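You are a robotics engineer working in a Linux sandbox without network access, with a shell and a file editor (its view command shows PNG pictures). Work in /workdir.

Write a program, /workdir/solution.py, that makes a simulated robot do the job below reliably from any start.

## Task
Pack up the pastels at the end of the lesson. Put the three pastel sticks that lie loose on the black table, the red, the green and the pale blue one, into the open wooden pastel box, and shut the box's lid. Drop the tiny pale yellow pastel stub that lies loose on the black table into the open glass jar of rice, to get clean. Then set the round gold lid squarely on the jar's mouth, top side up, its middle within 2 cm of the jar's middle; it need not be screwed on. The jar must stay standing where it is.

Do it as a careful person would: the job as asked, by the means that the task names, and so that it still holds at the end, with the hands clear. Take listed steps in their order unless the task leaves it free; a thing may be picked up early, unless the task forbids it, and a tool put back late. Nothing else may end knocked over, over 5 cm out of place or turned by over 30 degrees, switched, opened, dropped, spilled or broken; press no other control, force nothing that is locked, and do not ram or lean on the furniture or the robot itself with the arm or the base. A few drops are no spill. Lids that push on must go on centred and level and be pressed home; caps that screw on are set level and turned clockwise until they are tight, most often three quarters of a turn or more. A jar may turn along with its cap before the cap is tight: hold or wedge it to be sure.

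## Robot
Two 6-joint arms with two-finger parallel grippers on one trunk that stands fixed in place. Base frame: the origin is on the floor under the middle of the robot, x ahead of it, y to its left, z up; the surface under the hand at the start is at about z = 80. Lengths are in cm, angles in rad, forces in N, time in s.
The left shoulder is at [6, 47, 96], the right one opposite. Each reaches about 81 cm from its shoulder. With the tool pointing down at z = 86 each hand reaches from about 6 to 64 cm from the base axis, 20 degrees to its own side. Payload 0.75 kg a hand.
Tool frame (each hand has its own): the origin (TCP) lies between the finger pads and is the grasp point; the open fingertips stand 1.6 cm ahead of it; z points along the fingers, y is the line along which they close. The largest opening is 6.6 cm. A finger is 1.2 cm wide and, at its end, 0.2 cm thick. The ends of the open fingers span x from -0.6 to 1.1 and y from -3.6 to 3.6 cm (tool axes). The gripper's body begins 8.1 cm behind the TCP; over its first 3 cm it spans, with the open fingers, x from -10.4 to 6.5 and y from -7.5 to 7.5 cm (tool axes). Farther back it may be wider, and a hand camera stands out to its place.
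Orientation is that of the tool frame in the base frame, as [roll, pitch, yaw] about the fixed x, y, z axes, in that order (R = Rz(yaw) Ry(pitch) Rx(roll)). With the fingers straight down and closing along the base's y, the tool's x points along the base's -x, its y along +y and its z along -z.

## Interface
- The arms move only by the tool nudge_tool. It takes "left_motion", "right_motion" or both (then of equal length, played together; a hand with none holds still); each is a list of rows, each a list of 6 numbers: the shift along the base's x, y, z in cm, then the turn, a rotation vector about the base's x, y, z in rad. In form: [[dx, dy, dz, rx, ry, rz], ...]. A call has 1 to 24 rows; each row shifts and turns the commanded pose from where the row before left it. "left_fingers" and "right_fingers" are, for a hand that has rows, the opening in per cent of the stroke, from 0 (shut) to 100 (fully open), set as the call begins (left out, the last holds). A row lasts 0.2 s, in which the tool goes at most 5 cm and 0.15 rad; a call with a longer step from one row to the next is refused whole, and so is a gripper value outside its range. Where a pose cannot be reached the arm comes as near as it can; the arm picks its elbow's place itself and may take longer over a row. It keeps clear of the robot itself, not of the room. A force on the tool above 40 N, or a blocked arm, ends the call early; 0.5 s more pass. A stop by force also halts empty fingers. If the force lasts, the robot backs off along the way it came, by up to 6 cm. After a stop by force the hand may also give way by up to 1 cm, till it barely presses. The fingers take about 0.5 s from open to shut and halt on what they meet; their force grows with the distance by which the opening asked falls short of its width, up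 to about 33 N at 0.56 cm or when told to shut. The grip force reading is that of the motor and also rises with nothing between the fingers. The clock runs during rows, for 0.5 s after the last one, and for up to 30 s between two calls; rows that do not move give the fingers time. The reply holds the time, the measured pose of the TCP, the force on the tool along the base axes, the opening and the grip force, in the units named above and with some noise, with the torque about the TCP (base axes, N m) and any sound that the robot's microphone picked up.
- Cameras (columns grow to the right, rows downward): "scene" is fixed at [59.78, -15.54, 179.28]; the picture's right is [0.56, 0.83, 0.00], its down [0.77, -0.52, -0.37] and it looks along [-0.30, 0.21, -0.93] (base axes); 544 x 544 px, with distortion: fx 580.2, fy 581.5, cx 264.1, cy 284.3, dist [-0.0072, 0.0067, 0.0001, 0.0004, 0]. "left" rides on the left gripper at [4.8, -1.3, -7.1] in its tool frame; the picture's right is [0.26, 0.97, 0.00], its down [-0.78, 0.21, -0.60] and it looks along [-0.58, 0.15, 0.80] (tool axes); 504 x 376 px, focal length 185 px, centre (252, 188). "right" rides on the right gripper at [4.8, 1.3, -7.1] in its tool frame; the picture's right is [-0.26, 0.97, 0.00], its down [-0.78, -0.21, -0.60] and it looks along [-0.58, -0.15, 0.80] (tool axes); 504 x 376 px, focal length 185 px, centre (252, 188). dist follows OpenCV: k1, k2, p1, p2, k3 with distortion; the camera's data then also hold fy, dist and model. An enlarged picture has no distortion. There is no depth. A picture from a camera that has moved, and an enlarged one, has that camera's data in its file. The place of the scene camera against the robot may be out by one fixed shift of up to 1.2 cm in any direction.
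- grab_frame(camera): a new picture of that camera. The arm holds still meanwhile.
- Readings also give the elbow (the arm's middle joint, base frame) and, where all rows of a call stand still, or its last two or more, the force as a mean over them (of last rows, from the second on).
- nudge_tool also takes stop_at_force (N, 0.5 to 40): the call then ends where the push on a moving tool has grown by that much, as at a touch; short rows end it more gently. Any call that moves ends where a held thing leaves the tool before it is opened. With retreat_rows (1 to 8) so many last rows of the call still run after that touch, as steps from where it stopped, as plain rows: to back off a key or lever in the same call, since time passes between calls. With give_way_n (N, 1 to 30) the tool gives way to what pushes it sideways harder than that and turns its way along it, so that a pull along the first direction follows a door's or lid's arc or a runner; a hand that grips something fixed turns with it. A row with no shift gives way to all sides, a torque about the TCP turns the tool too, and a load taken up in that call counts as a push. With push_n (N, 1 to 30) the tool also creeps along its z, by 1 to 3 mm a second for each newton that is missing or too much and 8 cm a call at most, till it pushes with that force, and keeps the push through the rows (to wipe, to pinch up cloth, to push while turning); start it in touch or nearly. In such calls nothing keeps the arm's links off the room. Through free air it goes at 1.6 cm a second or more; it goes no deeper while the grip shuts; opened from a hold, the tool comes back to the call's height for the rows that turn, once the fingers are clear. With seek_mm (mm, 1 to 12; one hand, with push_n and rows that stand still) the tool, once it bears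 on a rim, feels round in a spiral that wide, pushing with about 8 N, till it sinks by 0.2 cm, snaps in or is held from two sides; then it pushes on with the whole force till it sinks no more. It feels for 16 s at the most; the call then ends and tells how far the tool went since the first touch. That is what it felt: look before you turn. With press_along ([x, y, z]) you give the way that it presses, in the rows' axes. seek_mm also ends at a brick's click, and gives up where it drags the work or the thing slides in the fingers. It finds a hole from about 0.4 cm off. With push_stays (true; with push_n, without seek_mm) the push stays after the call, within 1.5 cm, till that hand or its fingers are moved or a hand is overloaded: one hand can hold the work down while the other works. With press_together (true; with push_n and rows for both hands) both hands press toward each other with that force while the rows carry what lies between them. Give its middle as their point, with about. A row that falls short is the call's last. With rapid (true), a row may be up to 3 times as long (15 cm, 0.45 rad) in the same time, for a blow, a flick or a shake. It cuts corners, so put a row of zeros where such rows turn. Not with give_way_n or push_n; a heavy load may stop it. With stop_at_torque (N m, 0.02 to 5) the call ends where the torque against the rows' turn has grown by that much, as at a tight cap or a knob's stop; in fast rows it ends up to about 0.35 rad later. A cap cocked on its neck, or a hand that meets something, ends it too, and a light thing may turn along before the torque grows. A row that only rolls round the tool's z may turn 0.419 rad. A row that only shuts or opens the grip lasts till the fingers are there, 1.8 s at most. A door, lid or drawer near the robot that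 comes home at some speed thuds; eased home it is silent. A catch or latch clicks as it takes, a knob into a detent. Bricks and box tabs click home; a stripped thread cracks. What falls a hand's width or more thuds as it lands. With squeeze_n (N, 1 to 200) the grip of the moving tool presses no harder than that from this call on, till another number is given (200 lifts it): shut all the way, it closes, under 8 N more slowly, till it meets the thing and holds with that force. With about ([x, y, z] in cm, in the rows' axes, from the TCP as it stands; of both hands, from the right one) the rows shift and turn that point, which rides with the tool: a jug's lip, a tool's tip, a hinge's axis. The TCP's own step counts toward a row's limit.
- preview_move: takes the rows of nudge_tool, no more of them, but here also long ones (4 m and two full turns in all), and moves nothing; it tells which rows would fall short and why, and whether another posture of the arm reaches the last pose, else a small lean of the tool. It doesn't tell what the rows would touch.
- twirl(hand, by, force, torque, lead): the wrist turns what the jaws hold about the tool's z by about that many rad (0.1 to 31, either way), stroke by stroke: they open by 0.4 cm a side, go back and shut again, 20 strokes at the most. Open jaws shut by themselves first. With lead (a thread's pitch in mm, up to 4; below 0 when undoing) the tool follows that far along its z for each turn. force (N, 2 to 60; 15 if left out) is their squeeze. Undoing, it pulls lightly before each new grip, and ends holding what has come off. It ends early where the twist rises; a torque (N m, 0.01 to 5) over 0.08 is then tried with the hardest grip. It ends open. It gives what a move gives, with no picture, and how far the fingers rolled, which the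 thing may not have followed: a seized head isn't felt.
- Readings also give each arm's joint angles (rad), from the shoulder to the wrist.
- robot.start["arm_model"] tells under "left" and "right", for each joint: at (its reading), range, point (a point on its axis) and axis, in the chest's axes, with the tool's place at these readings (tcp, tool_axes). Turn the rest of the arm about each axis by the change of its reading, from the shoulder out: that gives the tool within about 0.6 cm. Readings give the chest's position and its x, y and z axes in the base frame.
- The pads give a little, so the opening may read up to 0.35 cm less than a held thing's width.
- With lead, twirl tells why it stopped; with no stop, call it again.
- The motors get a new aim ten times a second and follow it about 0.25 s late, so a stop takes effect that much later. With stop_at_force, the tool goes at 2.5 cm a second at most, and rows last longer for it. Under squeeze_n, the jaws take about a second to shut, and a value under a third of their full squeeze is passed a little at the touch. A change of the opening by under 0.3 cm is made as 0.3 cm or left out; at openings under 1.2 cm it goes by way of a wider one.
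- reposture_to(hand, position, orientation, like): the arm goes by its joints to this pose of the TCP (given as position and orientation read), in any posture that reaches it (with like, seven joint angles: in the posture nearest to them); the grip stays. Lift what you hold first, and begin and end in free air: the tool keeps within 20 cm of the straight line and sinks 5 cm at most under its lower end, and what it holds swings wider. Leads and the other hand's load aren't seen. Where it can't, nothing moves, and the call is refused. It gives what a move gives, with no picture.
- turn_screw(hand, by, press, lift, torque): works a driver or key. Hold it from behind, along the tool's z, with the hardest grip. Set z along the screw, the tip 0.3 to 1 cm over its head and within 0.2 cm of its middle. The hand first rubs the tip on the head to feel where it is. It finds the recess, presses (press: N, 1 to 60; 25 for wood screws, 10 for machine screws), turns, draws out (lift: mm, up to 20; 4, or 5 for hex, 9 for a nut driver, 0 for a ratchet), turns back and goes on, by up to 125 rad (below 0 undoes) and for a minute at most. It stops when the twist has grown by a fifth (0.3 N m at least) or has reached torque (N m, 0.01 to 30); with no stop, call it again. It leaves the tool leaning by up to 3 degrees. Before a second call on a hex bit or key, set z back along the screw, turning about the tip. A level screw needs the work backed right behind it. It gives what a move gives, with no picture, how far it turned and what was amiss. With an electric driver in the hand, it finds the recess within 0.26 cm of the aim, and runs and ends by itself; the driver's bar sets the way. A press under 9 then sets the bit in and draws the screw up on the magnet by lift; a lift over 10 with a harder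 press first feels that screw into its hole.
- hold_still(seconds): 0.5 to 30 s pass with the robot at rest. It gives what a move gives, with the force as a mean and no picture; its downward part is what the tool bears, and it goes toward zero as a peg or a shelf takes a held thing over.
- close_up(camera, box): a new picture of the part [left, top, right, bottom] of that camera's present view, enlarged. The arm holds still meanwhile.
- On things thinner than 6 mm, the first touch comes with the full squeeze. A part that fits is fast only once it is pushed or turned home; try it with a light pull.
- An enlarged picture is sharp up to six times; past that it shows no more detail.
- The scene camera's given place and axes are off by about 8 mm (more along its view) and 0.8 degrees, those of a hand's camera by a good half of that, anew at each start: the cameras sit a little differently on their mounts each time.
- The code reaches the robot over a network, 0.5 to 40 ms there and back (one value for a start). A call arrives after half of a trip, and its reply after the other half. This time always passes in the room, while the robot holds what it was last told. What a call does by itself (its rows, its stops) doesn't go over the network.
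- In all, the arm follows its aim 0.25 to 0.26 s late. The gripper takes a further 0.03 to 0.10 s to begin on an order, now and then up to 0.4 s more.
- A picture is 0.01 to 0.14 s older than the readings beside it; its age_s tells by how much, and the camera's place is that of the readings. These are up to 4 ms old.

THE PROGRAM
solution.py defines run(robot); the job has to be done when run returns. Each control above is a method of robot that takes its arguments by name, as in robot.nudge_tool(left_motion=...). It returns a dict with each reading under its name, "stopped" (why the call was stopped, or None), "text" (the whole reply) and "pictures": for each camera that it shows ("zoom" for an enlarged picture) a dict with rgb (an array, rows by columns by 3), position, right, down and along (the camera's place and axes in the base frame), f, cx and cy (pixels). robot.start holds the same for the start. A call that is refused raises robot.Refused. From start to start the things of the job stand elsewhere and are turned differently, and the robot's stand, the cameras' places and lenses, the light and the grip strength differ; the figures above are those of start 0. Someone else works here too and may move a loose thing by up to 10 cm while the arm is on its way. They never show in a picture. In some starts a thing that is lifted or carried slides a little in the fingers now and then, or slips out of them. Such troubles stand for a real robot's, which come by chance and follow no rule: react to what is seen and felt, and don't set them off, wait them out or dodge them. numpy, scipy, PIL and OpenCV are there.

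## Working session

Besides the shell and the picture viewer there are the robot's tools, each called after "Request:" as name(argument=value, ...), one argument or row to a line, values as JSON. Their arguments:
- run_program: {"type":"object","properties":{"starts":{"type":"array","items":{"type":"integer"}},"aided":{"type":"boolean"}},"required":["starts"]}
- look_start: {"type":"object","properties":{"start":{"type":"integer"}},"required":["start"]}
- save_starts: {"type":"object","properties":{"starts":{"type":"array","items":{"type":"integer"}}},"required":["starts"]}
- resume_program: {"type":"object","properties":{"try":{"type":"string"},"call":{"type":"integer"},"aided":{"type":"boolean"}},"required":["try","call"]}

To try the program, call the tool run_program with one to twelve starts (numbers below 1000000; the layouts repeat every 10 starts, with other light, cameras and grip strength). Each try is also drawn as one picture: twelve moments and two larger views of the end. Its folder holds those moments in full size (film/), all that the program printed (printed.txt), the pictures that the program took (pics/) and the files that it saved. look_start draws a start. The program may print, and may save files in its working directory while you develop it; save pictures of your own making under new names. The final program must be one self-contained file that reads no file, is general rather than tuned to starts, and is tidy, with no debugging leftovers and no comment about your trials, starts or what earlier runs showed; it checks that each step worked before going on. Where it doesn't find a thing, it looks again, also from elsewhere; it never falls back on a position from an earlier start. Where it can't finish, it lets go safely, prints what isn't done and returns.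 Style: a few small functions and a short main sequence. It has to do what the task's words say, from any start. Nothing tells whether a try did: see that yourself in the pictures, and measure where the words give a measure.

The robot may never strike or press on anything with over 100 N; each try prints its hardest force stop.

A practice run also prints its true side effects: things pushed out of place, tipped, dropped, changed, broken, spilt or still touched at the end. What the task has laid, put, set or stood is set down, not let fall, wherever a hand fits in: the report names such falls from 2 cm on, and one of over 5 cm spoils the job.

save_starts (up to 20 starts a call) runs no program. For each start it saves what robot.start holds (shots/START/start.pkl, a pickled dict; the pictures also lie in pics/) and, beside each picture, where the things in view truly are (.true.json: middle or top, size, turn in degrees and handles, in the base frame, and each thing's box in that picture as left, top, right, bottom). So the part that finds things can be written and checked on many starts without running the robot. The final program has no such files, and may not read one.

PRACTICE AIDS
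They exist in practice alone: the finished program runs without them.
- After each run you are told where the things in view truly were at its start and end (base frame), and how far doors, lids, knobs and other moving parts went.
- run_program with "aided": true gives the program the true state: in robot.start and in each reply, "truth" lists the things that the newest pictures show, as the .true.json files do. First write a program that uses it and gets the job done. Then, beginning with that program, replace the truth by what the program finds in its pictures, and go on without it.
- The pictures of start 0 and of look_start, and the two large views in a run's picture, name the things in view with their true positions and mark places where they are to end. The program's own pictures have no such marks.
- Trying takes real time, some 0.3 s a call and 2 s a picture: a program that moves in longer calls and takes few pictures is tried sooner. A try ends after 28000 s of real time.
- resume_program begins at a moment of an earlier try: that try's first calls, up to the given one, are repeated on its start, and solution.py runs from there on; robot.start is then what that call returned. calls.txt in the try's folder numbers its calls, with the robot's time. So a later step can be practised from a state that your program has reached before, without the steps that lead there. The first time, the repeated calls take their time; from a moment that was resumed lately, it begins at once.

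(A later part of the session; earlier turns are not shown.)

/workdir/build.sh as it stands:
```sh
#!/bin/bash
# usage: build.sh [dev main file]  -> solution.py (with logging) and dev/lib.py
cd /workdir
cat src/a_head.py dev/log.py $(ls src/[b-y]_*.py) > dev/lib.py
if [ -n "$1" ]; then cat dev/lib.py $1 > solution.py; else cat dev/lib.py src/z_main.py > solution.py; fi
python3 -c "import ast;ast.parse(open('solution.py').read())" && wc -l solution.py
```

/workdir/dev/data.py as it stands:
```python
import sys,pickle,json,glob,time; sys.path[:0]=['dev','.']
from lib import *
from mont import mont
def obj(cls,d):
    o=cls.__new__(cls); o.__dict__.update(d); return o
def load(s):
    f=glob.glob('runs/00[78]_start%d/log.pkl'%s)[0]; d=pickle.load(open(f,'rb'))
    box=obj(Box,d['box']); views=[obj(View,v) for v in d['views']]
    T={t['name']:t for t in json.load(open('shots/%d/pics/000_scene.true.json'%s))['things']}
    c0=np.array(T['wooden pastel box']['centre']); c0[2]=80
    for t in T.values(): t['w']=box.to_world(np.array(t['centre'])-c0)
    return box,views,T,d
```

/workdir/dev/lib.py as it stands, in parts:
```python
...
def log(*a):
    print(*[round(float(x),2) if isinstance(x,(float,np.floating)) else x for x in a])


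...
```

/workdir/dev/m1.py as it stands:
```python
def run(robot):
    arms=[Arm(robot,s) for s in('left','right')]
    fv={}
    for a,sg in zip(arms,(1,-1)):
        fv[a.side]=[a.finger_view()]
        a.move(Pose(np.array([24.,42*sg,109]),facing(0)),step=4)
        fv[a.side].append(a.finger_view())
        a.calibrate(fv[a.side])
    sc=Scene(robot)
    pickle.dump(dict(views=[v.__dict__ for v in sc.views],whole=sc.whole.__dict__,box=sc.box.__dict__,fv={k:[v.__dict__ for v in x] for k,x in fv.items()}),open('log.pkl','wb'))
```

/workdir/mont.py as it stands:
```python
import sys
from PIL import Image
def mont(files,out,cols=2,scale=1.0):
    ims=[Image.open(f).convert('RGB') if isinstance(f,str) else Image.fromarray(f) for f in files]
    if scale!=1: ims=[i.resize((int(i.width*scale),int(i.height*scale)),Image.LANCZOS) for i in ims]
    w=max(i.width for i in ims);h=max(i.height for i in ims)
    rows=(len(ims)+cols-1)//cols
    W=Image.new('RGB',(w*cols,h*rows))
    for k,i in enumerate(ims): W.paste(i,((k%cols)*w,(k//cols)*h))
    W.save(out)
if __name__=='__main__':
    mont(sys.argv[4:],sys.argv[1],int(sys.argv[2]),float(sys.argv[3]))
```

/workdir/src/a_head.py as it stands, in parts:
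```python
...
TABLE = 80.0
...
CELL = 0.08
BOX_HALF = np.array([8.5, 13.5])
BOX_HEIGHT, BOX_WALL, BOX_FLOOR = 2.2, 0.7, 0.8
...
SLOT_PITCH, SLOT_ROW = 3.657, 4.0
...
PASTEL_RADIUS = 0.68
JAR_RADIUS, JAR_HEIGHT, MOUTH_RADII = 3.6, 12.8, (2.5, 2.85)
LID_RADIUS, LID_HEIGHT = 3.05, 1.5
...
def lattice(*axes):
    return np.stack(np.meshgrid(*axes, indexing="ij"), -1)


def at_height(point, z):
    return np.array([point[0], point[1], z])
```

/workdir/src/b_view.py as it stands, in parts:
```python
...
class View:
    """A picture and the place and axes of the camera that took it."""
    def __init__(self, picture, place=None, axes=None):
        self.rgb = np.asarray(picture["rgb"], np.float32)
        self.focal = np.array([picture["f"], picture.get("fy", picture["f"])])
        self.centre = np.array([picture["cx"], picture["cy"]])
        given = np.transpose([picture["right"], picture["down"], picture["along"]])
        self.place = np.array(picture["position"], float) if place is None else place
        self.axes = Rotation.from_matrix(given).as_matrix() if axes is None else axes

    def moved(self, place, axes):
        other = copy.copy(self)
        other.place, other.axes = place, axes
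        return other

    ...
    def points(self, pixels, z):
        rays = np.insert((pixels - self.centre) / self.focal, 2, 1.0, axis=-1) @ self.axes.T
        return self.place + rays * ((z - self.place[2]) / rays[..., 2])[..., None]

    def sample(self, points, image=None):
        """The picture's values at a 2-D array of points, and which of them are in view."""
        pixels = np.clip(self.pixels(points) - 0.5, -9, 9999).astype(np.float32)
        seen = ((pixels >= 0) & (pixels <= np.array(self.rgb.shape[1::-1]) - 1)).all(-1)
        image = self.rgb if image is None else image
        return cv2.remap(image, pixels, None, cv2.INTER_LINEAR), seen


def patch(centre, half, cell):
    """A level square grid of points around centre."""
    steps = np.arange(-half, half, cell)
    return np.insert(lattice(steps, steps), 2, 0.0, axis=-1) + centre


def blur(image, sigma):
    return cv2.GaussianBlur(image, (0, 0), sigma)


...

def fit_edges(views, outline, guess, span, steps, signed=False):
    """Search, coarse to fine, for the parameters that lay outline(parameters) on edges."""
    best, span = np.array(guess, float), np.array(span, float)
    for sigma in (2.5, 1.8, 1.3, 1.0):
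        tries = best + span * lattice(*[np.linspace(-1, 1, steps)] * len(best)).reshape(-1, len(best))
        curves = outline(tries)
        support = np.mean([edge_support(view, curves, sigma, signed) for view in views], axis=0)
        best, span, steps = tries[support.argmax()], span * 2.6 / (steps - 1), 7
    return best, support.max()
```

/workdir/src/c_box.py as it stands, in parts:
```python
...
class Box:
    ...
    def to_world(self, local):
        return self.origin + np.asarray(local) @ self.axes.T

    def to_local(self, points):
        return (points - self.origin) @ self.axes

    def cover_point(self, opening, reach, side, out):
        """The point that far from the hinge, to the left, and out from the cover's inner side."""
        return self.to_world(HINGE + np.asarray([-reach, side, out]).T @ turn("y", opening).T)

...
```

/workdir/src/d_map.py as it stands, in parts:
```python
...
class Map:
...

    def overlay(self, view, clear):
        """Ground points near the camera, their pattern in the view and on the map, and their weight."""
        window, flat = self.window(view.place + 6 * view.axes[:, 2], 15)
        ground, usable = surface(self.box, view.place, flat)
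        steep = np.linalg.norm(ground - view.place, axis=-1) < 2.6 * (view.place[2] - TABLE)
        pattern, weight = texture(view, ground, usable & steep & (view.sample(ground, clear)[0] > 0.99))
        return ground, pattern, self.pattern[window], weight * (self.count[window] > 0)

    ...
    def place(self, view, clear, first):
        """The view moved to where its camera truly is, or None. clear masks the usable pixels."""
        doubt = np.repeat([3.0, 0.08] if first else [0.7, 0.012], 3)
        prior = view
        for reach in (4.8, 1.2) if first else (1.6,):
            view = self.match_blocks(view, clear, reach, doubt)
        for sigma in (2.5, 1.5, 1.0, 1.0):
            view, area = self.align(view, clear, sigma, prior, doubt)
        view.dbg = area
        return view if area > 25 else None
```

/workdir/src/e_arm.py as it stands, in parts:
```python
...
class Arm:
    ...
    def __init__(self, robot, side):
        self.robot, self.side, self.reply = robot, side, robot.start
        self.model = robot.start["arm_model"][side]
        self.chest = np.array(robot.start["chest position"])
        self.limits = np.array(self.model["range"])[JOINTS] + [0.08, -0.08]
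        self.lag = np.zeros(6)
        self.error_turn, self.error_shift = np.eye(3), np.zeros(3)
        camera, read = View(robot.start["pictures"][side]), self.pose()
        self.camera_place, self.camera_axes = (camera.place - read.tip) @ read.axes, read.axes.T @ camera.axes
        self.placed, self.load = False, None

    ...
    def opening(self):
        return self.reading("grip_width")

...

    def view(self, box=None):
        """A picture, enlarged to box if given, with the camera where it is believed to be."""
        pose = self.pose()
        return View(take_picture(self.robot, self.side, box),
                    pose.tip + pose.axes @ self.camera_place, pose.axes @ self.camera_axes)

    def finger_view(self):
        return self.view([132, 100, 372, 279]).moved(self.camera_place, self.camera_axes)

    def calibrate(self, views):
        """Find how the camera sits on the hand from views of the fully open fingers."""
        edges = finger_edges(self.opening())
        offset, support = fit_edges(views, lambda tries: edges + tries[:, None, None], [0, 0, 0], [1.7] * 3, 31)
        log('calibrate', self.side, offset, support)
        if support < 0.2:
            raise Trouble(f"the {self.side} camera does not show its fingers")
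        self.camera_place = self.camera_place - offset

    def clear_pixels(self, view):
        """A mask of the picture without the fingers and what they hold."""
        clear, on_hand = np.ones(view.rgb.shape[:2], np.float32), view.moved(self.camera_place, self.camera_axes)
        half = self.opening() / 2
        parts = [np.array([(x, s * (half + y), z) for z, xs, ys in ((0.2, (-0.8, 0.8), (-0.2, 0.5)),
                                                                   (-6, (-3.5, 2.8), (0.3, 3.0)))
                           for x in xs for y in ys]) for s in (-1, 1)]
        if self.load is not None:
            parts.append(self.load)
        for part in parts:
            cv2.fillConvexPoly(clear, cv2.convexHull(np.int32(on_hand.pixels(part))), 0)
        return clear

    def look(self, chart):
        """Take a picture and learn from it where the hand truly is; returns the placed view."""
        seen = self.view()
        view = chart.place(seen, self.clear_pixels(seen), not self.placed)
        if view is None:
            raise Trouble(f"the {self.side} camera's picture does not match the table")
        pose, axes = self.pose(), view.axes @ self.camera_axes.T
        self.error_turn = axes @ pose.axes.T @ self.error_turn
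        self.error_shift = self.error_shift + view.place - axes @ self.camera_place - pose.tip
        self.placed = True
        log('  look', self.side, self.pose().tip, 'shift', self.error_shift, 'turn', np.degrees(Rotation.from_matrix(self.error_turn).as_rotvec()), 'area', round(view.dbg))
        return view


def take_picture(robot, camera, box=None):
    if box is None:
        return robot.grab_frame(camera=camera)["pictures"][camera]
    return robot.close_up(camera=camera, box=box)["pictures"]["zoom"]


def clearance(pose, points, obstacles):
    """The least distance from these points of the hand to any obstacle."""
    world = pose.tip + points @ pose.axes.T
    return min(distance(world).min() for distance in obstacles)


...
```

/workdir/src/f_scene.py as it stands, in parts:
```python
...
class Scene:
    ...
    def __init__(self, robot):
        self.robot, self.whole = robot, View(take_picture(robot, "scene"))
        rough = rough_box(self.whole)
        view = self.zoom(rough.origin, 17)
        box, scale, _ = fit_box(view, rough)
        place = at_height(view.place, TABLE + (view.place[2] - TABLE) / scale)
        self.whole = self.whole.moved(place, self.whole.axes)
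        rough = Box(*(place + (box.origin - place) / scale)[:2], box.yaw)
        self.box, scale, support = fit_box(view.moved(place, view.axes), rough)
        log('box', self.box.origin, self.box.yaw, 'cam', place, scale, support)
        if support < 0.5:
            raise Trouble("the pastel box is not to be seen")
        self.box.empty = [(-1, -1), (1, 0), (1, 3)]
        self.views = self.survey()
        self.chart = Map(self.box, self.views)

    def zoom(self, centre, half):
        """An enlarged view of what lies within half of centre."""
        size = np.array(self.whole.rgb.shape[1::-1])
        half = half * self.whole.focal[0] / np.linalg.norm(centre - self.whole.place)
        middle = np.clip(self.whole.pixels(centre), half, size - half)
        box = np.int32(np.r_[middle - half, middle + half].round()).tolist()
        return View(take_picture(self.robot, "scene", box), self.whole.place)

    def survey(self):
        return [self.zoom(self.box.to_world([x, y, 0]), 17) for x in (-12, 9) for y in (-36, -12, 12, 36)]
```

View /workdir/pics/a.png

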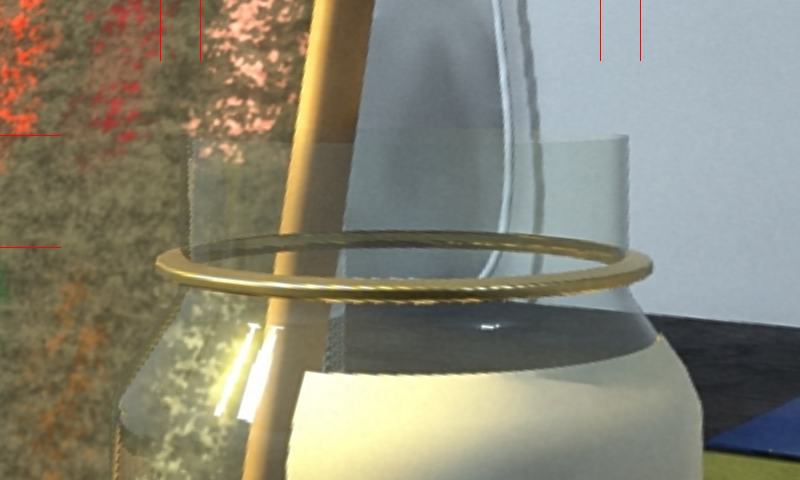

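```bash
cd /workdir && python3 - <<'E'
s=open('src/a_head.py').read()
s=s.replace("JAR_RADIUS, JAR_HEIGHT, MOUTH_RADII = 3.6, 12.8, (2.5, 2.85)","JAR_RADIUS, JAR_HEIGHT, RICE_HEIGHT = 3.6, 12.8, 2.5\nRING_RADII, RING_HEIGHT = (2.7, 3.05), 11.35")
open('src/a_head.py','w').write(s)

s=open('src/b_view.py').read()
s=s.replace('''        self.axes = Rotation.from_matrix(given).as_matrix() if axes is None else axes
''','''        self.axes = Rotation.from_matrix(given).as_matrix() if axes is None else axes
        self.clear = np.ones(self.rgb.shape[:2], np.float32)
''')
s=s.replace('''    def sample(self, points, image=None):
        """The picture's values at a 2-D array of points, and which of them are in view."""
        pixels = np.clip(self.pixels(points) - 0.5, -9, 9999).astype(np.float32)
        seen = ((pixels >= 0) & (pixels <= np.array(self.rgb.shape[1::-1]) - 1)).all(-1)
''','''    def ground(self, z, cell=CELL):
        """A level grid over what the middle of the picture shows."""
        middle = self.points(np.array(self.rgb.shape[1::-1]) / 2, z)
        return patch(middle, min(24, 250 * np.linalg.norm(middle - self.place) / self.focal[0] * 1.5), cell)

    def sample(self, points, image=None):
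        """The picture's values at a 2-D array of points, and which of them are in clear view."""
        pixels = np.clip(self.pixels(points) - 0.5, -9, 9999).astype(np.float32)
        seen = cv2.remap(self.clear, pixels, None, cv2.INTER_LINEAR) > 0.99
''')
open('src/b_view.py','w').write(s)

s=open('src/d_map.py').read()
s=s.replace("usable & steep & (view.sample(ground, clear)[0] > 0.99)","usable & steep").replace("view, clear","view").replace(" clear masks the usable pixels.","")
open('src/d_map.py','w').write(s)

s=open('src/e_arm.py').read()
a=s.index("    def view(self, box=None):"); b=s.index("    def calibrate(self, views):")
s=s[:a]+'''    def view(self, box=None):
        """A picture, enlarged to box if given, with the fingers and their load masked out."""
        view, pose = View(take_picture(self.robot, self.side, box), self.camera_place, self.camera_axes), self.pose()
        half = self.opening() / 2
        parts = [np.array([(x, s * (half + y), z) for z, xs, ys in ((0.1, (-0.7, 0.7), (-0.15, 0.35)),
                                                                   (-6, (-3.3, 2.2), (0.3, 3.0)))
                           for x in xs for y in ys]) for s in (-1, 1)]
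        for part in parts + self.load:
            cv2.fillConvexPoly(view.clear, cv2.convexHull(np.int32(view.pixels(part))), 0)
        return view.moved(pose.tip + pose.axes @ view.place, pose.axes @ view.axes)

    def close_up(self, centre, half):
        """An enlarged view of what lies within half of centre."""
        pose = self.pose()
        return self.view(zoom_box(self.mount, (centre - pose.tip) @ pose.axes, half))

    def finger_view(self):
        return self.view([132, 100, 372, 279]).moved(self.camera_place, self.camera_axes)

'''+s[b:]
a=s.index("    def clear_pixels(self, view):"); b=s.index("    def look(self, chart):")
s=s[:a]+s[b:]
s=s.replace('''        seen = self.view()
        view = chart.place(seen, self.clear_pixels(seen), not self.placed)''','''        view = chart.place(self.view(), not self.placed)''')
s=s.replace("        self.camera_place, self.camera_axes = (camera.place - read.tip) @ read.axes, read.axes.T @ camera.axes","        self.mount = camera.moved((camera.place - read.tip) @ read.axes, read.axes.T @ camera.axes)")
s=s.replace("self.camera_place","self.mount.place").replace("self.camera_axes","self.mount.axes").replace("False, None","False, []")
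s=s.replace('''def clearance(pose''','''def zoom_box(view, centre, half):
    """The part of a view that shows what lies within half of centre."""
    size = np.array(view.rgb.shape[1::-1])
    half = size / size.min() * min(size.min() / 2, half * view.focal[0] / ((centre - view.place) @ view.axes[:, 2]))
    middle = np.clip(view.pixels(centre), half, size - half)
    return np.int32(np.r_[middle - half, middle + half].round()).tolist()


def clearance(pose''')
open('src/e_arm.py','w').write(s)

s=open('src/f_scene.py').read()
a=s.index("        size = np.array(self.whole"); b=s.index("    def survey")
s=s[:a]+'''        return View(take_picture(self.robot, "scene", zoom_box(self.whole, centre, half)), self.whole.place)

'''+s[b:]
s=s.replace("        self.box.empty = [(-1, -1), (1, 0), (1, 3)]\n","        self.box_view = view.moved(place, view.axes)\n        self.box.empty = [slot for slot in SLOTS if slot_looks(self.box_view, self.box, slot)[0]]\n")
open('src/f_scene.py','w').write(s)

s=open('dev/data.py').read()
s=s.replace("o.__dict__.update(d); return o","o.__dict__.update(d)\n    if cls is View and 'clear' not in d: o.clear=np.ones(o.rgb.shape[:2],np.float32)\n    return o")
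open('dev/data.py','w').write(s)
E
cat > src/g_find.py <<'E'
# ---------------------------------------------------------------- finding things

Find = namedtuple("Find", "doubt centre yaw")
Pastel = namedtuple("Pastel", "length tint")

PASTELS = {"red stick": Pastel(5.35, (0.95, -0.28)), "green stick": Pastel(5.3, (-0.4, -0.67)),
           "blue stick": Pastel(3.8, (-0.15, 0.03)), "stub": Pastel(2.05, (0.04, -0.16))}
SLOTS = list(itertools.product((-1, 1), range(-3, 4)))


def disc(radius, cell=CELL):
    return cv2.getStructuringElement(cv2.MORPH_ELLIPSE, (2 * int(radius / cell) + 1,) * 2)


def tint_of(colours):
    """How much redder and bluer than green these colours are on the whole."""
    level = np.log(colours.reshape(-1, 3).mean(0) + 10)
    return level[[0, 2]] - level[1]


def open_table(box, ground):
    x, y, _ = np.moveaxis(box.to_local(ground), -1, 0)
    return (x > -19) & ((abs(x) > BOX_HALF[0]) | (abs(y) > BOX_HALF[1]))


def surest(finds, limit):
    return min((find for find in finds if find.doubt < limit), key=lambda find: find.doubt, default=None)


def pastel_finds(view, box, pastel):
    """Small bright things on the dark table, rated by how unlike this pastel they look."""
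    ground = view.ground(TABLE + PASTEL_RADIUS)
    rgb, seen = view.sample(ground)
    level = blur(np.log(rgb.max(2) + 10), 1)
    contrast = cv2.morphologyEx(level, cv2.MORPH_TOPHAT, disc(1.3))
    hidden = cv2.dilate(np.uint8(~seen), disc(0.15)) > 0
    for rank, threshold in enumerate((0.4, 0.6, 0.85)):
        mask = cv2.morphologyEx(np.uint8(contrast > threshold) * open_table(box, ground), cv2.MORPH_OPEN, disc(0.35))
        count, labels, stats, _ = cv2.connectedComponentsWithStats(mask)
        for i in range(1, count):
            spot = labels == i
            if 1.5 < stats[i, cv2.CC_STAT_AREA] * CELL ** 2 < 13 and not hidden[spot].any():
                around = cv2.dilate(np.uint8(spot), disc(0.9)) > cv2.dilate(np.uint8(spot), disc(0.3))
                lift = np.median(level[spot]) - np.percentile(level[around], 65)
                variances, ways = np.linalg.eigh(np.cov(ground[spot][:, :2].T))
                misfit = np.r_[(np.sqrt(12 * variances) - [1.48, pastel.length]) / [0.2, 0.25],
                               (tint_of(rgb[spot]) - pastel.tint) / (0.1 + 0.12 * np.abs(pastel.tint).max()),
                               min(0, lift - 0.8) / 0.15, rank * 0.7]
                yield Find((misfit ** 2).sum(), ground[spot].mean(0), np.degrees(np.arctan2(*ways[::-1, 1])))


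def circles(centres, z, radii):
    """Level circles, counter-clockwise, for each centre and each radius."""
    angles = np.linspace(0, 2 * np.pi, 48)
    unit = np.c_[np.cos(angles), np.sin(angles), 0 * angles]
    return np.insert(centres, 2, z, axis=1)[:, None, None] + np.multiply.outer(radii, unit)


def fit_circles(view, centre, z, radii, span, signed):
    best, support = fit_edges([view], lambda tries: circles(tries, z, radii), centre[:2], [span] * 2, 21, signed)
    return Find(1 - support, at_height(best, z), 0.0)


def round_spots(view, box, z, rating):
    """The middles of the discs of a lid's size in which rating(brightness, grain) is best."""
    ground, cell = view.ground(z, 0.12), 0.12
    rgb, seen = view.sample(ground)
    level = np.log(rgb[..., :2].mean(2) + 10)
    weight = np.float32(seen & open_table(box, ground))

    def mean(image, kernel):
        share = cv2.filter2D(weight, -1, kernel / kernel.sum())
        return cv2.filter2D(image * weight, -1, kernel / kernel.sum()) / (share + 1e-3), share

    inner, outer = np.float32(disc(2.7, cell)), np.float32(disc(4.4, cell))
    cv2.circle(outer, (len(outer) // 2,) * 2, int(3.4 / cell), 0, -1)
    brightness, share = mean(level, inner)
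    score = rating(brightness - mean(level, outer)[0], mean(abs(level - blur(level, 2)), inner)[0]) * (share > 0.75)
    peaks = (score > 0.3) & (score == cv2.dilate(score, disc(3, cell)))
    return ground[peaks][np.argsort(-score[peaks])[:2]]


def lid_finds(view, box):
    """Smooth bright discs, rated by how badly a circle of the lid's size fits them."""
    for centre in round_spots(view, box, TABLE + LID_HEIGHT, lambda lift, grain: lift * (grain < 0.05)):
        yield fit_circles(view, centre, TABLE + LID_HEIGHT, [LID_RADIUS - 0.03], 1.0, True)


def jar_finds(view, box):
    """Bright grainy discs, rated by how badly the ring on the jar's neck fits over them."""
    for centre in round_spots(view, box, TABLE + RICE_HEIGHT, lambda lift, grain: lift * (grain > 0.05)):
        yield fit_circles(view, centre, TABLE + RING_HEIGHT, RING_RADII, 1.0, False)


def find_thing(name, views, box):
    """Where the thing lies on the table, or None."""
    if name in PASTELS:
        return surest((find for view in views for find in pastel_finds(view, box, PASTELS[name])), 14)
    finder, limit = {"lid": (lid_finds, 0.35), "jar": (jar_finds, 0.52)}[name]
    return surest((find for view in views for find in finder(view, box)), limit)


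def slot_looks(view, box, slot):
    """Whether a slot shows its dusty floor rather than a smooth stick, and its tint."""
    strip = lattice(np.arange(-1.0, 1.0, 0.06), np.arange(-0.3, 0.3, 0.06), [PASTEL_RADIUS])[:, :, 0]
    rgb = view.sample(box.slot_floor(slot) + strip @ box.axes.T)[0]
    level = np.log(rgb.mean(2) + 10)
    grain = abs(level - cv2.blur(level, (1, 9))).mean()
    view.dbg = grain
    return grain > 0.025, tint_of(rgb)


E
python3 - <<'E'
s=open('/workdir/src/c_box.py').read()
s=s.replace("    def cover_point(","""    def slot_floor(self, slot):
        return self.to_world([slot[0] * SLOT_ROW, slot[1] * SLOT_PITCH, BOX_FLOOR])

    def cover_point(""")
open('/workdir/src/c_box.py','w').write(s)
E
./build.sh dev/m1.py; cat > dev/t6.py <<'E'
from data import *
Z=pickle.load(open('dev/zbox.pkl','rb'))
N={'red stick':'scarlet pastel','green stick':'leaf green pastel','blue stick':'sky blue pastel','stub':'butter pastel stub','lid':'jar lid','jar':'rice jar'}
for s in range(13):
    box,views,T,d=load(s); v0,tb=Z[s]; tb=obj(Box,tb); c0=np.array(T['wooden pastel box']['centre']); c0[2]=80
    views=[v.moved(v0['place'],v.axes) for v in views]; out=[]; t=time.time()
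    for n,tn in N.items():
        fs=[f for v in views for f in (pastel_finds(v,tb,PASTELS[n]) if n in PASTELS else lid_finds(v,tb) if n=='lid' else jar_finds(v,tb))]
        c=tb.to_world(np.array(T[tn]['centre'])-c0)
        good=[f for f in fs if np.linalg.norm((f.centre-c)[:2])<1]; bad=[f.doubt for f in fs if np.linalg.norm((f.centre-c)[:2])>=1]
        g=surest(good,99)
        out.append('%s %s/%.2f'%(n[:4],'%.2f e%.2f'%(g.doubt,np.linalg.norm((g.centre-c)[:2])) if g else 'NONE',min(bad+[99])))
    v=obj(View,v0); G=[]
    for sl in SLOTS: slot_looks(v,tb,sl); G.append(v.dbg)
    G=np.sort(G)
    print(s,' | '.join(out),'slots',(G[-4:]*1000).round(),round(time.time()-t,1))
E
python3 dev/t6.py
```

```text
759 solution.py
0 red  0.14 e0.05/26.55 | gree 0.12 e0.03/20.06 | blue 1.40 e0.06/31.55 | stub 0.57 e0.03/33.12 | lid 0.09 e0.12/0.74 | jar 0.35 e0.07/0.78 slots [15. 43. 82. 96.] 5.6
1 red  0.64 e0.05/19.64 | gree 0.06 e0.06/13.19 | blue 1.31 e0.01/15.87 | stub 0.47 e0.02/8.17 | lid 0.10 e0.07/0.77 | jar 0.39 e0.12/0.68 slots [14. 42. 63. 78.] 5.6
2 red  0.75 e0.01/26.37 | gree 0.16 e0.04/25.52 | blue 2.20 e0.04/14.40 | stub 0.17 e0.01/12.89 | lid 0.09 e0.04/0.79 | jar 0.37 e0.10/0.38 slots [ 13.  58.  90. 109.] 5.5
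3 red  0.03 e0.01/22.89 | gree 1.00 e0.05/21.97 | blue 0.62 e0.03/21.73 | stub 1.30 e0.04/9.24 | lid 0.10 e0.03/0.80 | jar 0.36 e0.09/0.38 slots [ 17.  70.  97. 101.] 5.3
4 red  0.56 e0.02/44.39 | gree 0.21 e0.01/41.91 | blue 0.50 e0.07/6.67 | stub 0.71 e0.02/18.66 | lid 0.08 e0.07/0.76 | jar 0.33 e0.04/0.78 slots [ 12.  58. 101. 101.] 4.4
5 red  1.09 e0.03/19.84 | gree 0.30 e0.04/13.12 | blue 1.59 e0.03/36.91 | stub 0.52 e0.02/27.67 | lid 0.09 e0.07/0.78 | jar 0.52 e0.18/0.37 slots [14. 56. 97. 98.] 4.8
6 red  1.28 e0.04/15.81 | gree 0.57 e0.04/19.47 | blue 0.09 e0.08/23.18 | stub 0.70 e0.05/19.83 | lid 0.09 e0.10/0.77 | jar 0.38 e0.14/0.78 slots [12. 44. 82. 96.] 4.1
7 red  0.78 e0.09/27.12 | gree 0.78 e0.08/24.07 | blue 0.31 e0.07/13.94 | stub 1.25 e0.05/13.46 | lid 0.09 e0.07/0.80 | jar 0.43 e0.23/0.79 slots [15. 42. 73. 78.] 4.8
8 red  1.09 e0.04/18.63 | gree 1.03 e0.05/21.25 | blue 1.08 e0.04/35.50 | stub 0.85 e0.02/2.47 | lid 0.09 e0.13/0.76 | jar 0.55 e0.45/0.38 slots [18. 54. 67. 79.] 4.5
9 red  0.59 e0.01/15.19 | gree 0.74 e0.01/15.74 | blue 0.57 e0.03/30.66 | stub 0.61 e0.01/2.25 | lid 0.08 e0.09/0.76 | jar 0.53 e0.65/0.36 slots [14. 62. 85. 85.] 4.5
10 red  0.56 e0.04/26.40 | gree 0.10 e0.07/23.47 | blue 1.68 e0.08/44.75 | stub 0.36 e0.02/12.55 | lid 0.09 e0.13/0.76 | jar 0.42 e0.16/0.37 slots [12. 42. 71. 82.] 4.4
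11 red  0.76 e0.09/22.85 | gree 0.31 e0.04/21.59 | blue 2.08 e0.06/5.40 | stub 0.18 e0.03/16.31 | lid 0.09 e0.05/0.76 | jar 0.48 e0.15/0.41 slots [18. 44. 77. 89.] 4.5
12 red  0.66 e0.02/23.26 | gree 0.41 e0.02/24.32 | blue 2.41 e0.06/13.60 | stub 0.46 e0.02/9.66 | lid 0.10 e0.04/0.79 | jar 0.44 e0.20/0.36 slots [ 14.  64. 101. 114.] 4.3
```

```bash
cd /workdir && python3 - <<'E'
import sys; sys.path.insert(0,'dev')
from data import *
Z=pickle.load(open('dev/zbox.pkl','rb')); ims=[]
for s in range(13):
    box,views,T,d=load(s); v0,tb=Z[s]; tb=obj(Box,tb); c0=np.array(T['wooden pastel box']['centre']); c0[2]=80
    views=[v.moved(v0['place'],v.axes) for v in views]
    for n,tn in (('stub','butter pastel stub'),('blue stick','sky blue pastel'),('green stick','leaf green pastel')):
        c=tb.to_world(np.array(T[tn]['centre'])-c0)
        for v in views:
            for f in pastel_finds(v,tb,PASTELS[n]):
                if f.doubt<13.5 and np.linalg.norm((f.centre-c)[:2])>1:
                    print(s,n,round(f.doubt,1),tb.to_local(f.centre)); ims.append(np.uint8(v.sample(patch(f.centre,4,.04))[0]))
mont(ims,'pics/a.png',7,1)
E
```

```text
1 stub 8.2 [-7.06 51.1   0.68]
1 green stick 13.2 [ -3.49 -24.69   0.68]
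2 stub 12.9 [-5.38 50.87  0.68]
3 stub 9.2 [-17.19  19.09   0.68]
4 blue stick 6.7 [-17.35  42.2    0.68]
5 green stick 13.1 [ 13.16 -21.93   0.68]
7 stub 13.5 [  1.   -22.1    0.68]
8 stub 2.5 [13.32 19.84  0.68]
8 stub 8.4 [14.09 16.6   0.68]
8 stub 3.4 [13.31 19.74  0.68]
8 stub 10.8 [13.24 19.73  0.68]
8 stub 4.3 [13.28 19.72  0.68]
8 stub 12.1 [13.21 19.65  0.68]
9 stub 7.5 [ -4.31 -21.29   0.68]
9 stub 2.3 [13.29 18.14  0.68]
9 stub 7.1 [14.93 16.    0.68]
9 stub 11.1 [13.21 18.11  0.68]
9 stub 9.7 [ 2.96 51.22  0.68]
10 stub 12.5 [-17.22  18.21   0.68]
11 blue stick 5.4 [ 2.02 51.09  0.68]
12 stub 9.7 [-6.72 51.48  0.68]
12 stub 11.1 [ 3.33 51.38  0.68]
```

View /workdir/pics/a.png

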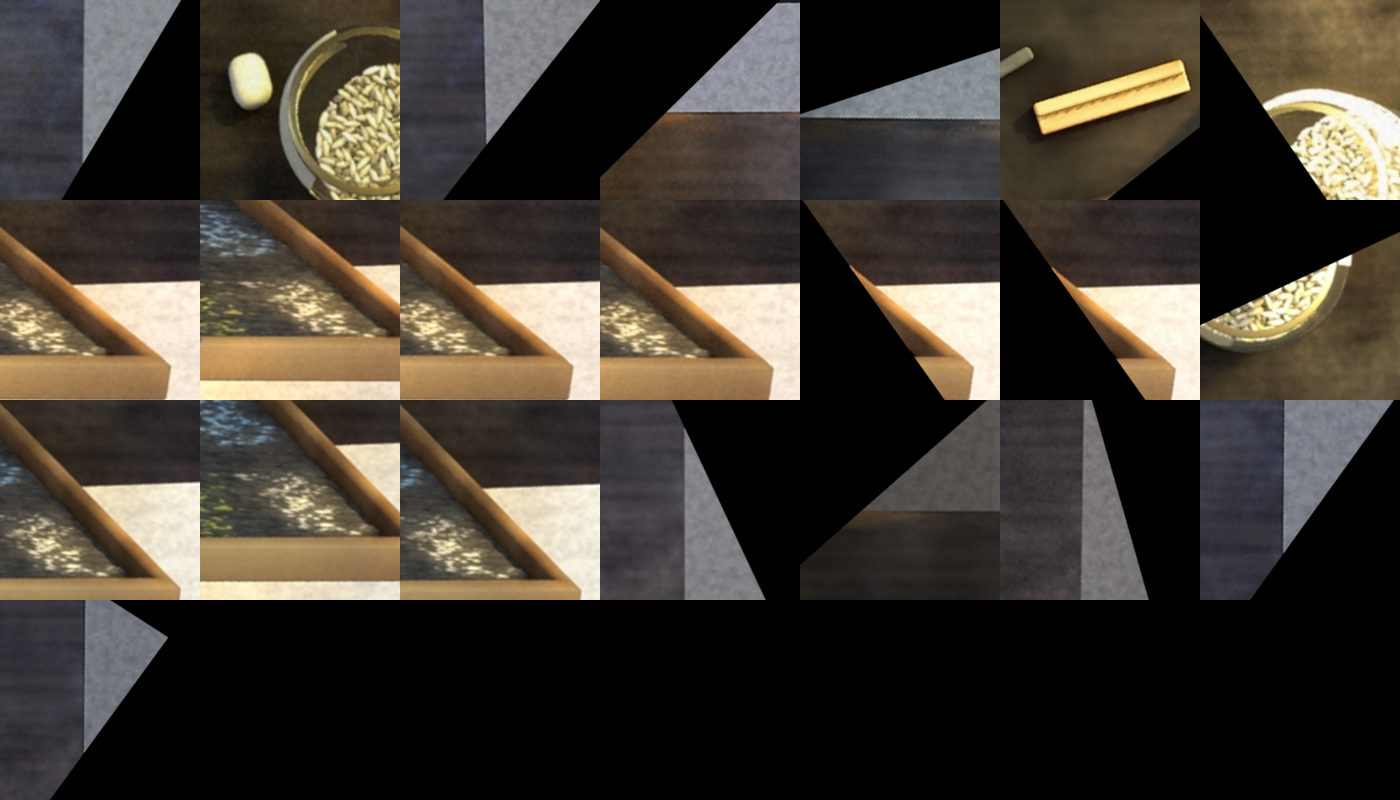

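```bash
cd /workdir && python3 - <<'E'
s=open('src/b_view.py').read()
s=s.replace("steps, signed=False):","steps, signed=False, coarse=2.5):").replace("for sigma in (2.5, 1.8, 1.3, 1.0):","for sigma in np.geomspace(coarse, 1, 4):")
open('src/b_view.py','w').write(s)
s=open('src/g_find.py').read()
s=s.replace('''    hidden = cv2.dilate(np.uint8(~seen), disc(0.15)) > 0
''','''    hidden, table = cv2.dilate(np.uint8(~seen), disc(0.15)) > 0, open_table(box, ground)
''').replace("np.uint8(contrast > threshold) * open_table(box, ground)","np.uint8(table & (contrast > threshold))")
s=s.replace('''                lift = np.median(level[spot]) - np.percentile(level[around], 65)
''','''                lift = np.median(level[spot]) - level[around & table & seen]
''').replace("min(0, lift - 0.8) / 0.15, rank * 0.7]","min(0, np.median(lift) - 0.7) / 0.15, np.mean(lift < 0.3) / 0.06, rank * 0.7]")
a=s.index("def fit_circles"); b=s.index("def slot_looks")
s=s[:a]+'''def fit_circles(view, centre, z, radii, signed):
    best, support = fit_edges([view], lambda tries: circles(tries, z, radii), centre[:2], [0.9] * 2, 31, signed, 1.3)
    return Find(1 - support, at_height(best, z), 0.0)


def round_spots(view, box, z, grainy):
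    """The middles of bright discs of a lid's size that are grainy, or else smooth."""
    cell = 0.12
    ground = view.ground(z, cell)
    rgb, seen = view.sample(ground)
    level, usable = np.log(rgb[..., :2].mean(2) + 10), seen & open_table(box, ground)
    grain = cv2.medianBlur(blur(abs(level - blur(level, 1.5)), 1), 5)
    marked = usable & (blur(level, 2) > np.percentile(level[seen], 25) + 0.5) & ((grain > 0.025) == grainy)
    inner, outer = np.float32(disc(2.5, cell)), np.float32(disc(5.0, cell))
    cv2.circle(outer, (len(outer) // 2,) * 2, int(3.5 / cell), 0, -1)
    score = np.subtract(*(cv2.filter2D(np.float32(marked), -1, kernel / kernel.sum()) for kernel in (inner, outer)))
    score = blur(score, 3)
    peaks = (score > 0.5) & (score == cv2.dilate(score, disc(3, cell)))
    view.dbg = score[peaks]
    return ground[peaks]


def find_thing(name, views, box):
    """Where the thing stands on the table, or None."""
    if name == "lid":
        return surest((fit_circles(view, spot, TABLE + LID_HEIGHT, [LID_RADIUS - 0.03], True)
                       for view in views for spot in round_spots(view, box, TABLE + LID_HEIGHT, False)), 0.35)
    if name == "jar":
        return surest((fit_circles(view, spot, TABLE + RING_HEIGHT, RING_RADII, False)
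                       for view in views for spot in round_spots(view, box, TABLE + RICE_HEIGHT, True)), 0.56)
    return surest((find for view in views for find in pastel_finds(view, box, PASTELS[name])), 11)


'''+s[b:]
open('src/g_find.py','w').write(s)
s=open('dev/t6.py').read()
s=s.replace("lid_finds(v,tb) if n=='lid' else jar_finds(v,tb)","[fit_circles(v,p,81.5,[3.02],True) for p in round_spots(v,tb,81.5,False)] if n=='lid' else [fit_circles(v,p,91.35,RING_RADII,False) for p in round_spots(v,tb,82.5,True)]")
s=s.replace("    v=obj(View,v0); G","    c=tb.to_world(np.array(T['rice jar']['centre'])-c0); out.append(str([((p-c)[:2].round(1).tolist(),round(float(v.dbg[i]),2)) for v in views for i,p in enumerate(round_spots(v,tb,82.5,True))][:2]))\n    v=obj(View,v0); G").replace(",'slots',(G[-4:]*1000).round()","")
open('dev/t6.py','w').write(s)
E
./build.sh dev/m1.py; python3 dev/t6.py
```

```text
748 solution.py
0 red  0.14 e0.05/28.50 | gree 0.12 e0.03/21.76 | blue 1.40 e0.06/39.88 | stub 0.57 e0.03/43.59 | lid 0.09 e0.12/0.77 | jar 0.35 e0.07/0.76 | [([-1.0, -2.0], 0.72), ([-1.9, 1.3], 0.7)] 5.7
1 red  0.64 e0.05/26.76 | gree 0.06 e0.06/22.92 | blue 1.31 e0.01/18.76 | stub 0.47 e0.02/42.64 | lid 0.10 e0.07/0.80 | jar 0.39 e0.12/0.68 | [([0.3, 0.4], 0.73), ([0.2, 0.4], 0.77)] 5.9
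2 red  0.75 e0.01/26.37 | gree 0.16 e0.04/25.52 | blue 2.20 e0.04/22.72 | stub 0.17 e0.01/23.92 | lid 0.09 e0.04/0.79 | jar 0.37 e0.10/0.69 | [([0.6, 0.3], 0.65), ([0.3, 0.2], 0.71)] 5.0
3 red  0.03 e0.01/22.89 | gree 1.00 e0.05/21.97 | blue 0.62 e0.03/23.94 | stub 1.30 e0.04/42.04 | lid 0.09 e0.02/0.79 | jar 0.36 e0.09/0.69 | [([-1.1, -1.2], 0.69), ([0.4, -0.1], 0.75)] 5.6
4 red  0.56 e0.02/44.39 | gree 0.21 e0.01/56.15 | blue 0.50 e0.07/37.21 | stub 0.71 e0.02/22.41 | lid 0.08 e0.06/0.79 | jar 0.31 e0.03/0.75 | [([-2.0, 0.0], 0.64), ([-0.2, 1.2], 0.72)] 5.1
5 red  1.09 e0.03/21.10 | gree 0.30 e0.04/14.38 | blue 1.59 e0.03/48.20 | stub 0.52 e0.02/43.50 | lid 0.09 e0.07/0.77 | jar 0.38 e0.18/0.63 | [([-1.3, -1.4], 0.65), ([-1.9, 1.6], 0.64)] 6.0
6 red  1.28 e0.04/25.58 | gree 0.57 e0.04/25.44 | blue 0.09 e0.08/23.63 | stub 0.70 e0.05/23.70 | lid 0.09 e0.09/0.77 | jar 0.38 e0.14/0.74 | [([-1.8, 0.0], 0.7), ([0.1, 0.4], 0.69)] 5.2
7 red  0.78 e0.09/27.12 | gree 0.78 e0.08/24.07 | blue 0.31 e0.07/16.93 | stub 1.25 e0.05/32.19 | lid 0.09 e0.07/0.80 | jar 0.36 e0.28/0.72 | [([-0.3, 0.9], 0.79), ([0.1, 0.3], 0.76)] 5.9
8 red  1.09 e0.04/18.85 | gree 1.03 e0.05/21.25 | blue 1.08 e0.04/37.70 | stub 0.85 e0.02/14.97 | lid 0.09 e0.13/0.76 | jar 0.39 e0.10/0.57 | [([-0.2, 0.8], 0.74), ([0.5, -0.4], 0.88)] 5.3
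9 red  0.59 e0.01/21.31 | gree 0.74 e0.01/21.91 | blue 0.57 e0.03/37.02 | stub 0.61 e0.01/12.16 | lid 0.08 e0.10/0.76 | jar 0.51 e0.31/0.69 | [([-0.3, 0.3], 0.76), ([-0.3, 0.3], 0.75)] 6.0
10 red  0.56 e0.04/26.40 | gree 0.10 e0.07/23.47 | blue 1.68 e0.08/53.73 | stub 0.36 e0.02/31.13 | lid 0.09 e0.14/0.76 | jar 0.42 e0.16/0.70 | [([-1.7, 1.2], 0.73), ([-0.4, -0.2], 0.71)] 5.5
11 red  0.76 e0.09/22.82 | gree 0.31 e0.04/21.59 | blue 2.08 e0.06/28.42 | stub 0.18 e0.03/17.77 | lid 0.09 e0.06/0.77 | jar 0.45 e0.16/0.69 | [([-1.0, -0.4], 0.87), ([0.2, -0.2], 0.8)] 6.0
12 red  0.66 e0.02/23.26 | gree 0.41 e0.02/24.32 | blue 2.41 e0.06/29.16 | stub 0.46 e0.02/43.10 | lid 0.10 e0.04/0.81 | jar 0.44 e0.20/0.66 | [([0.5, 0.2], 0.64), ([1.0, -0.8], 0.83)] 5.3
```

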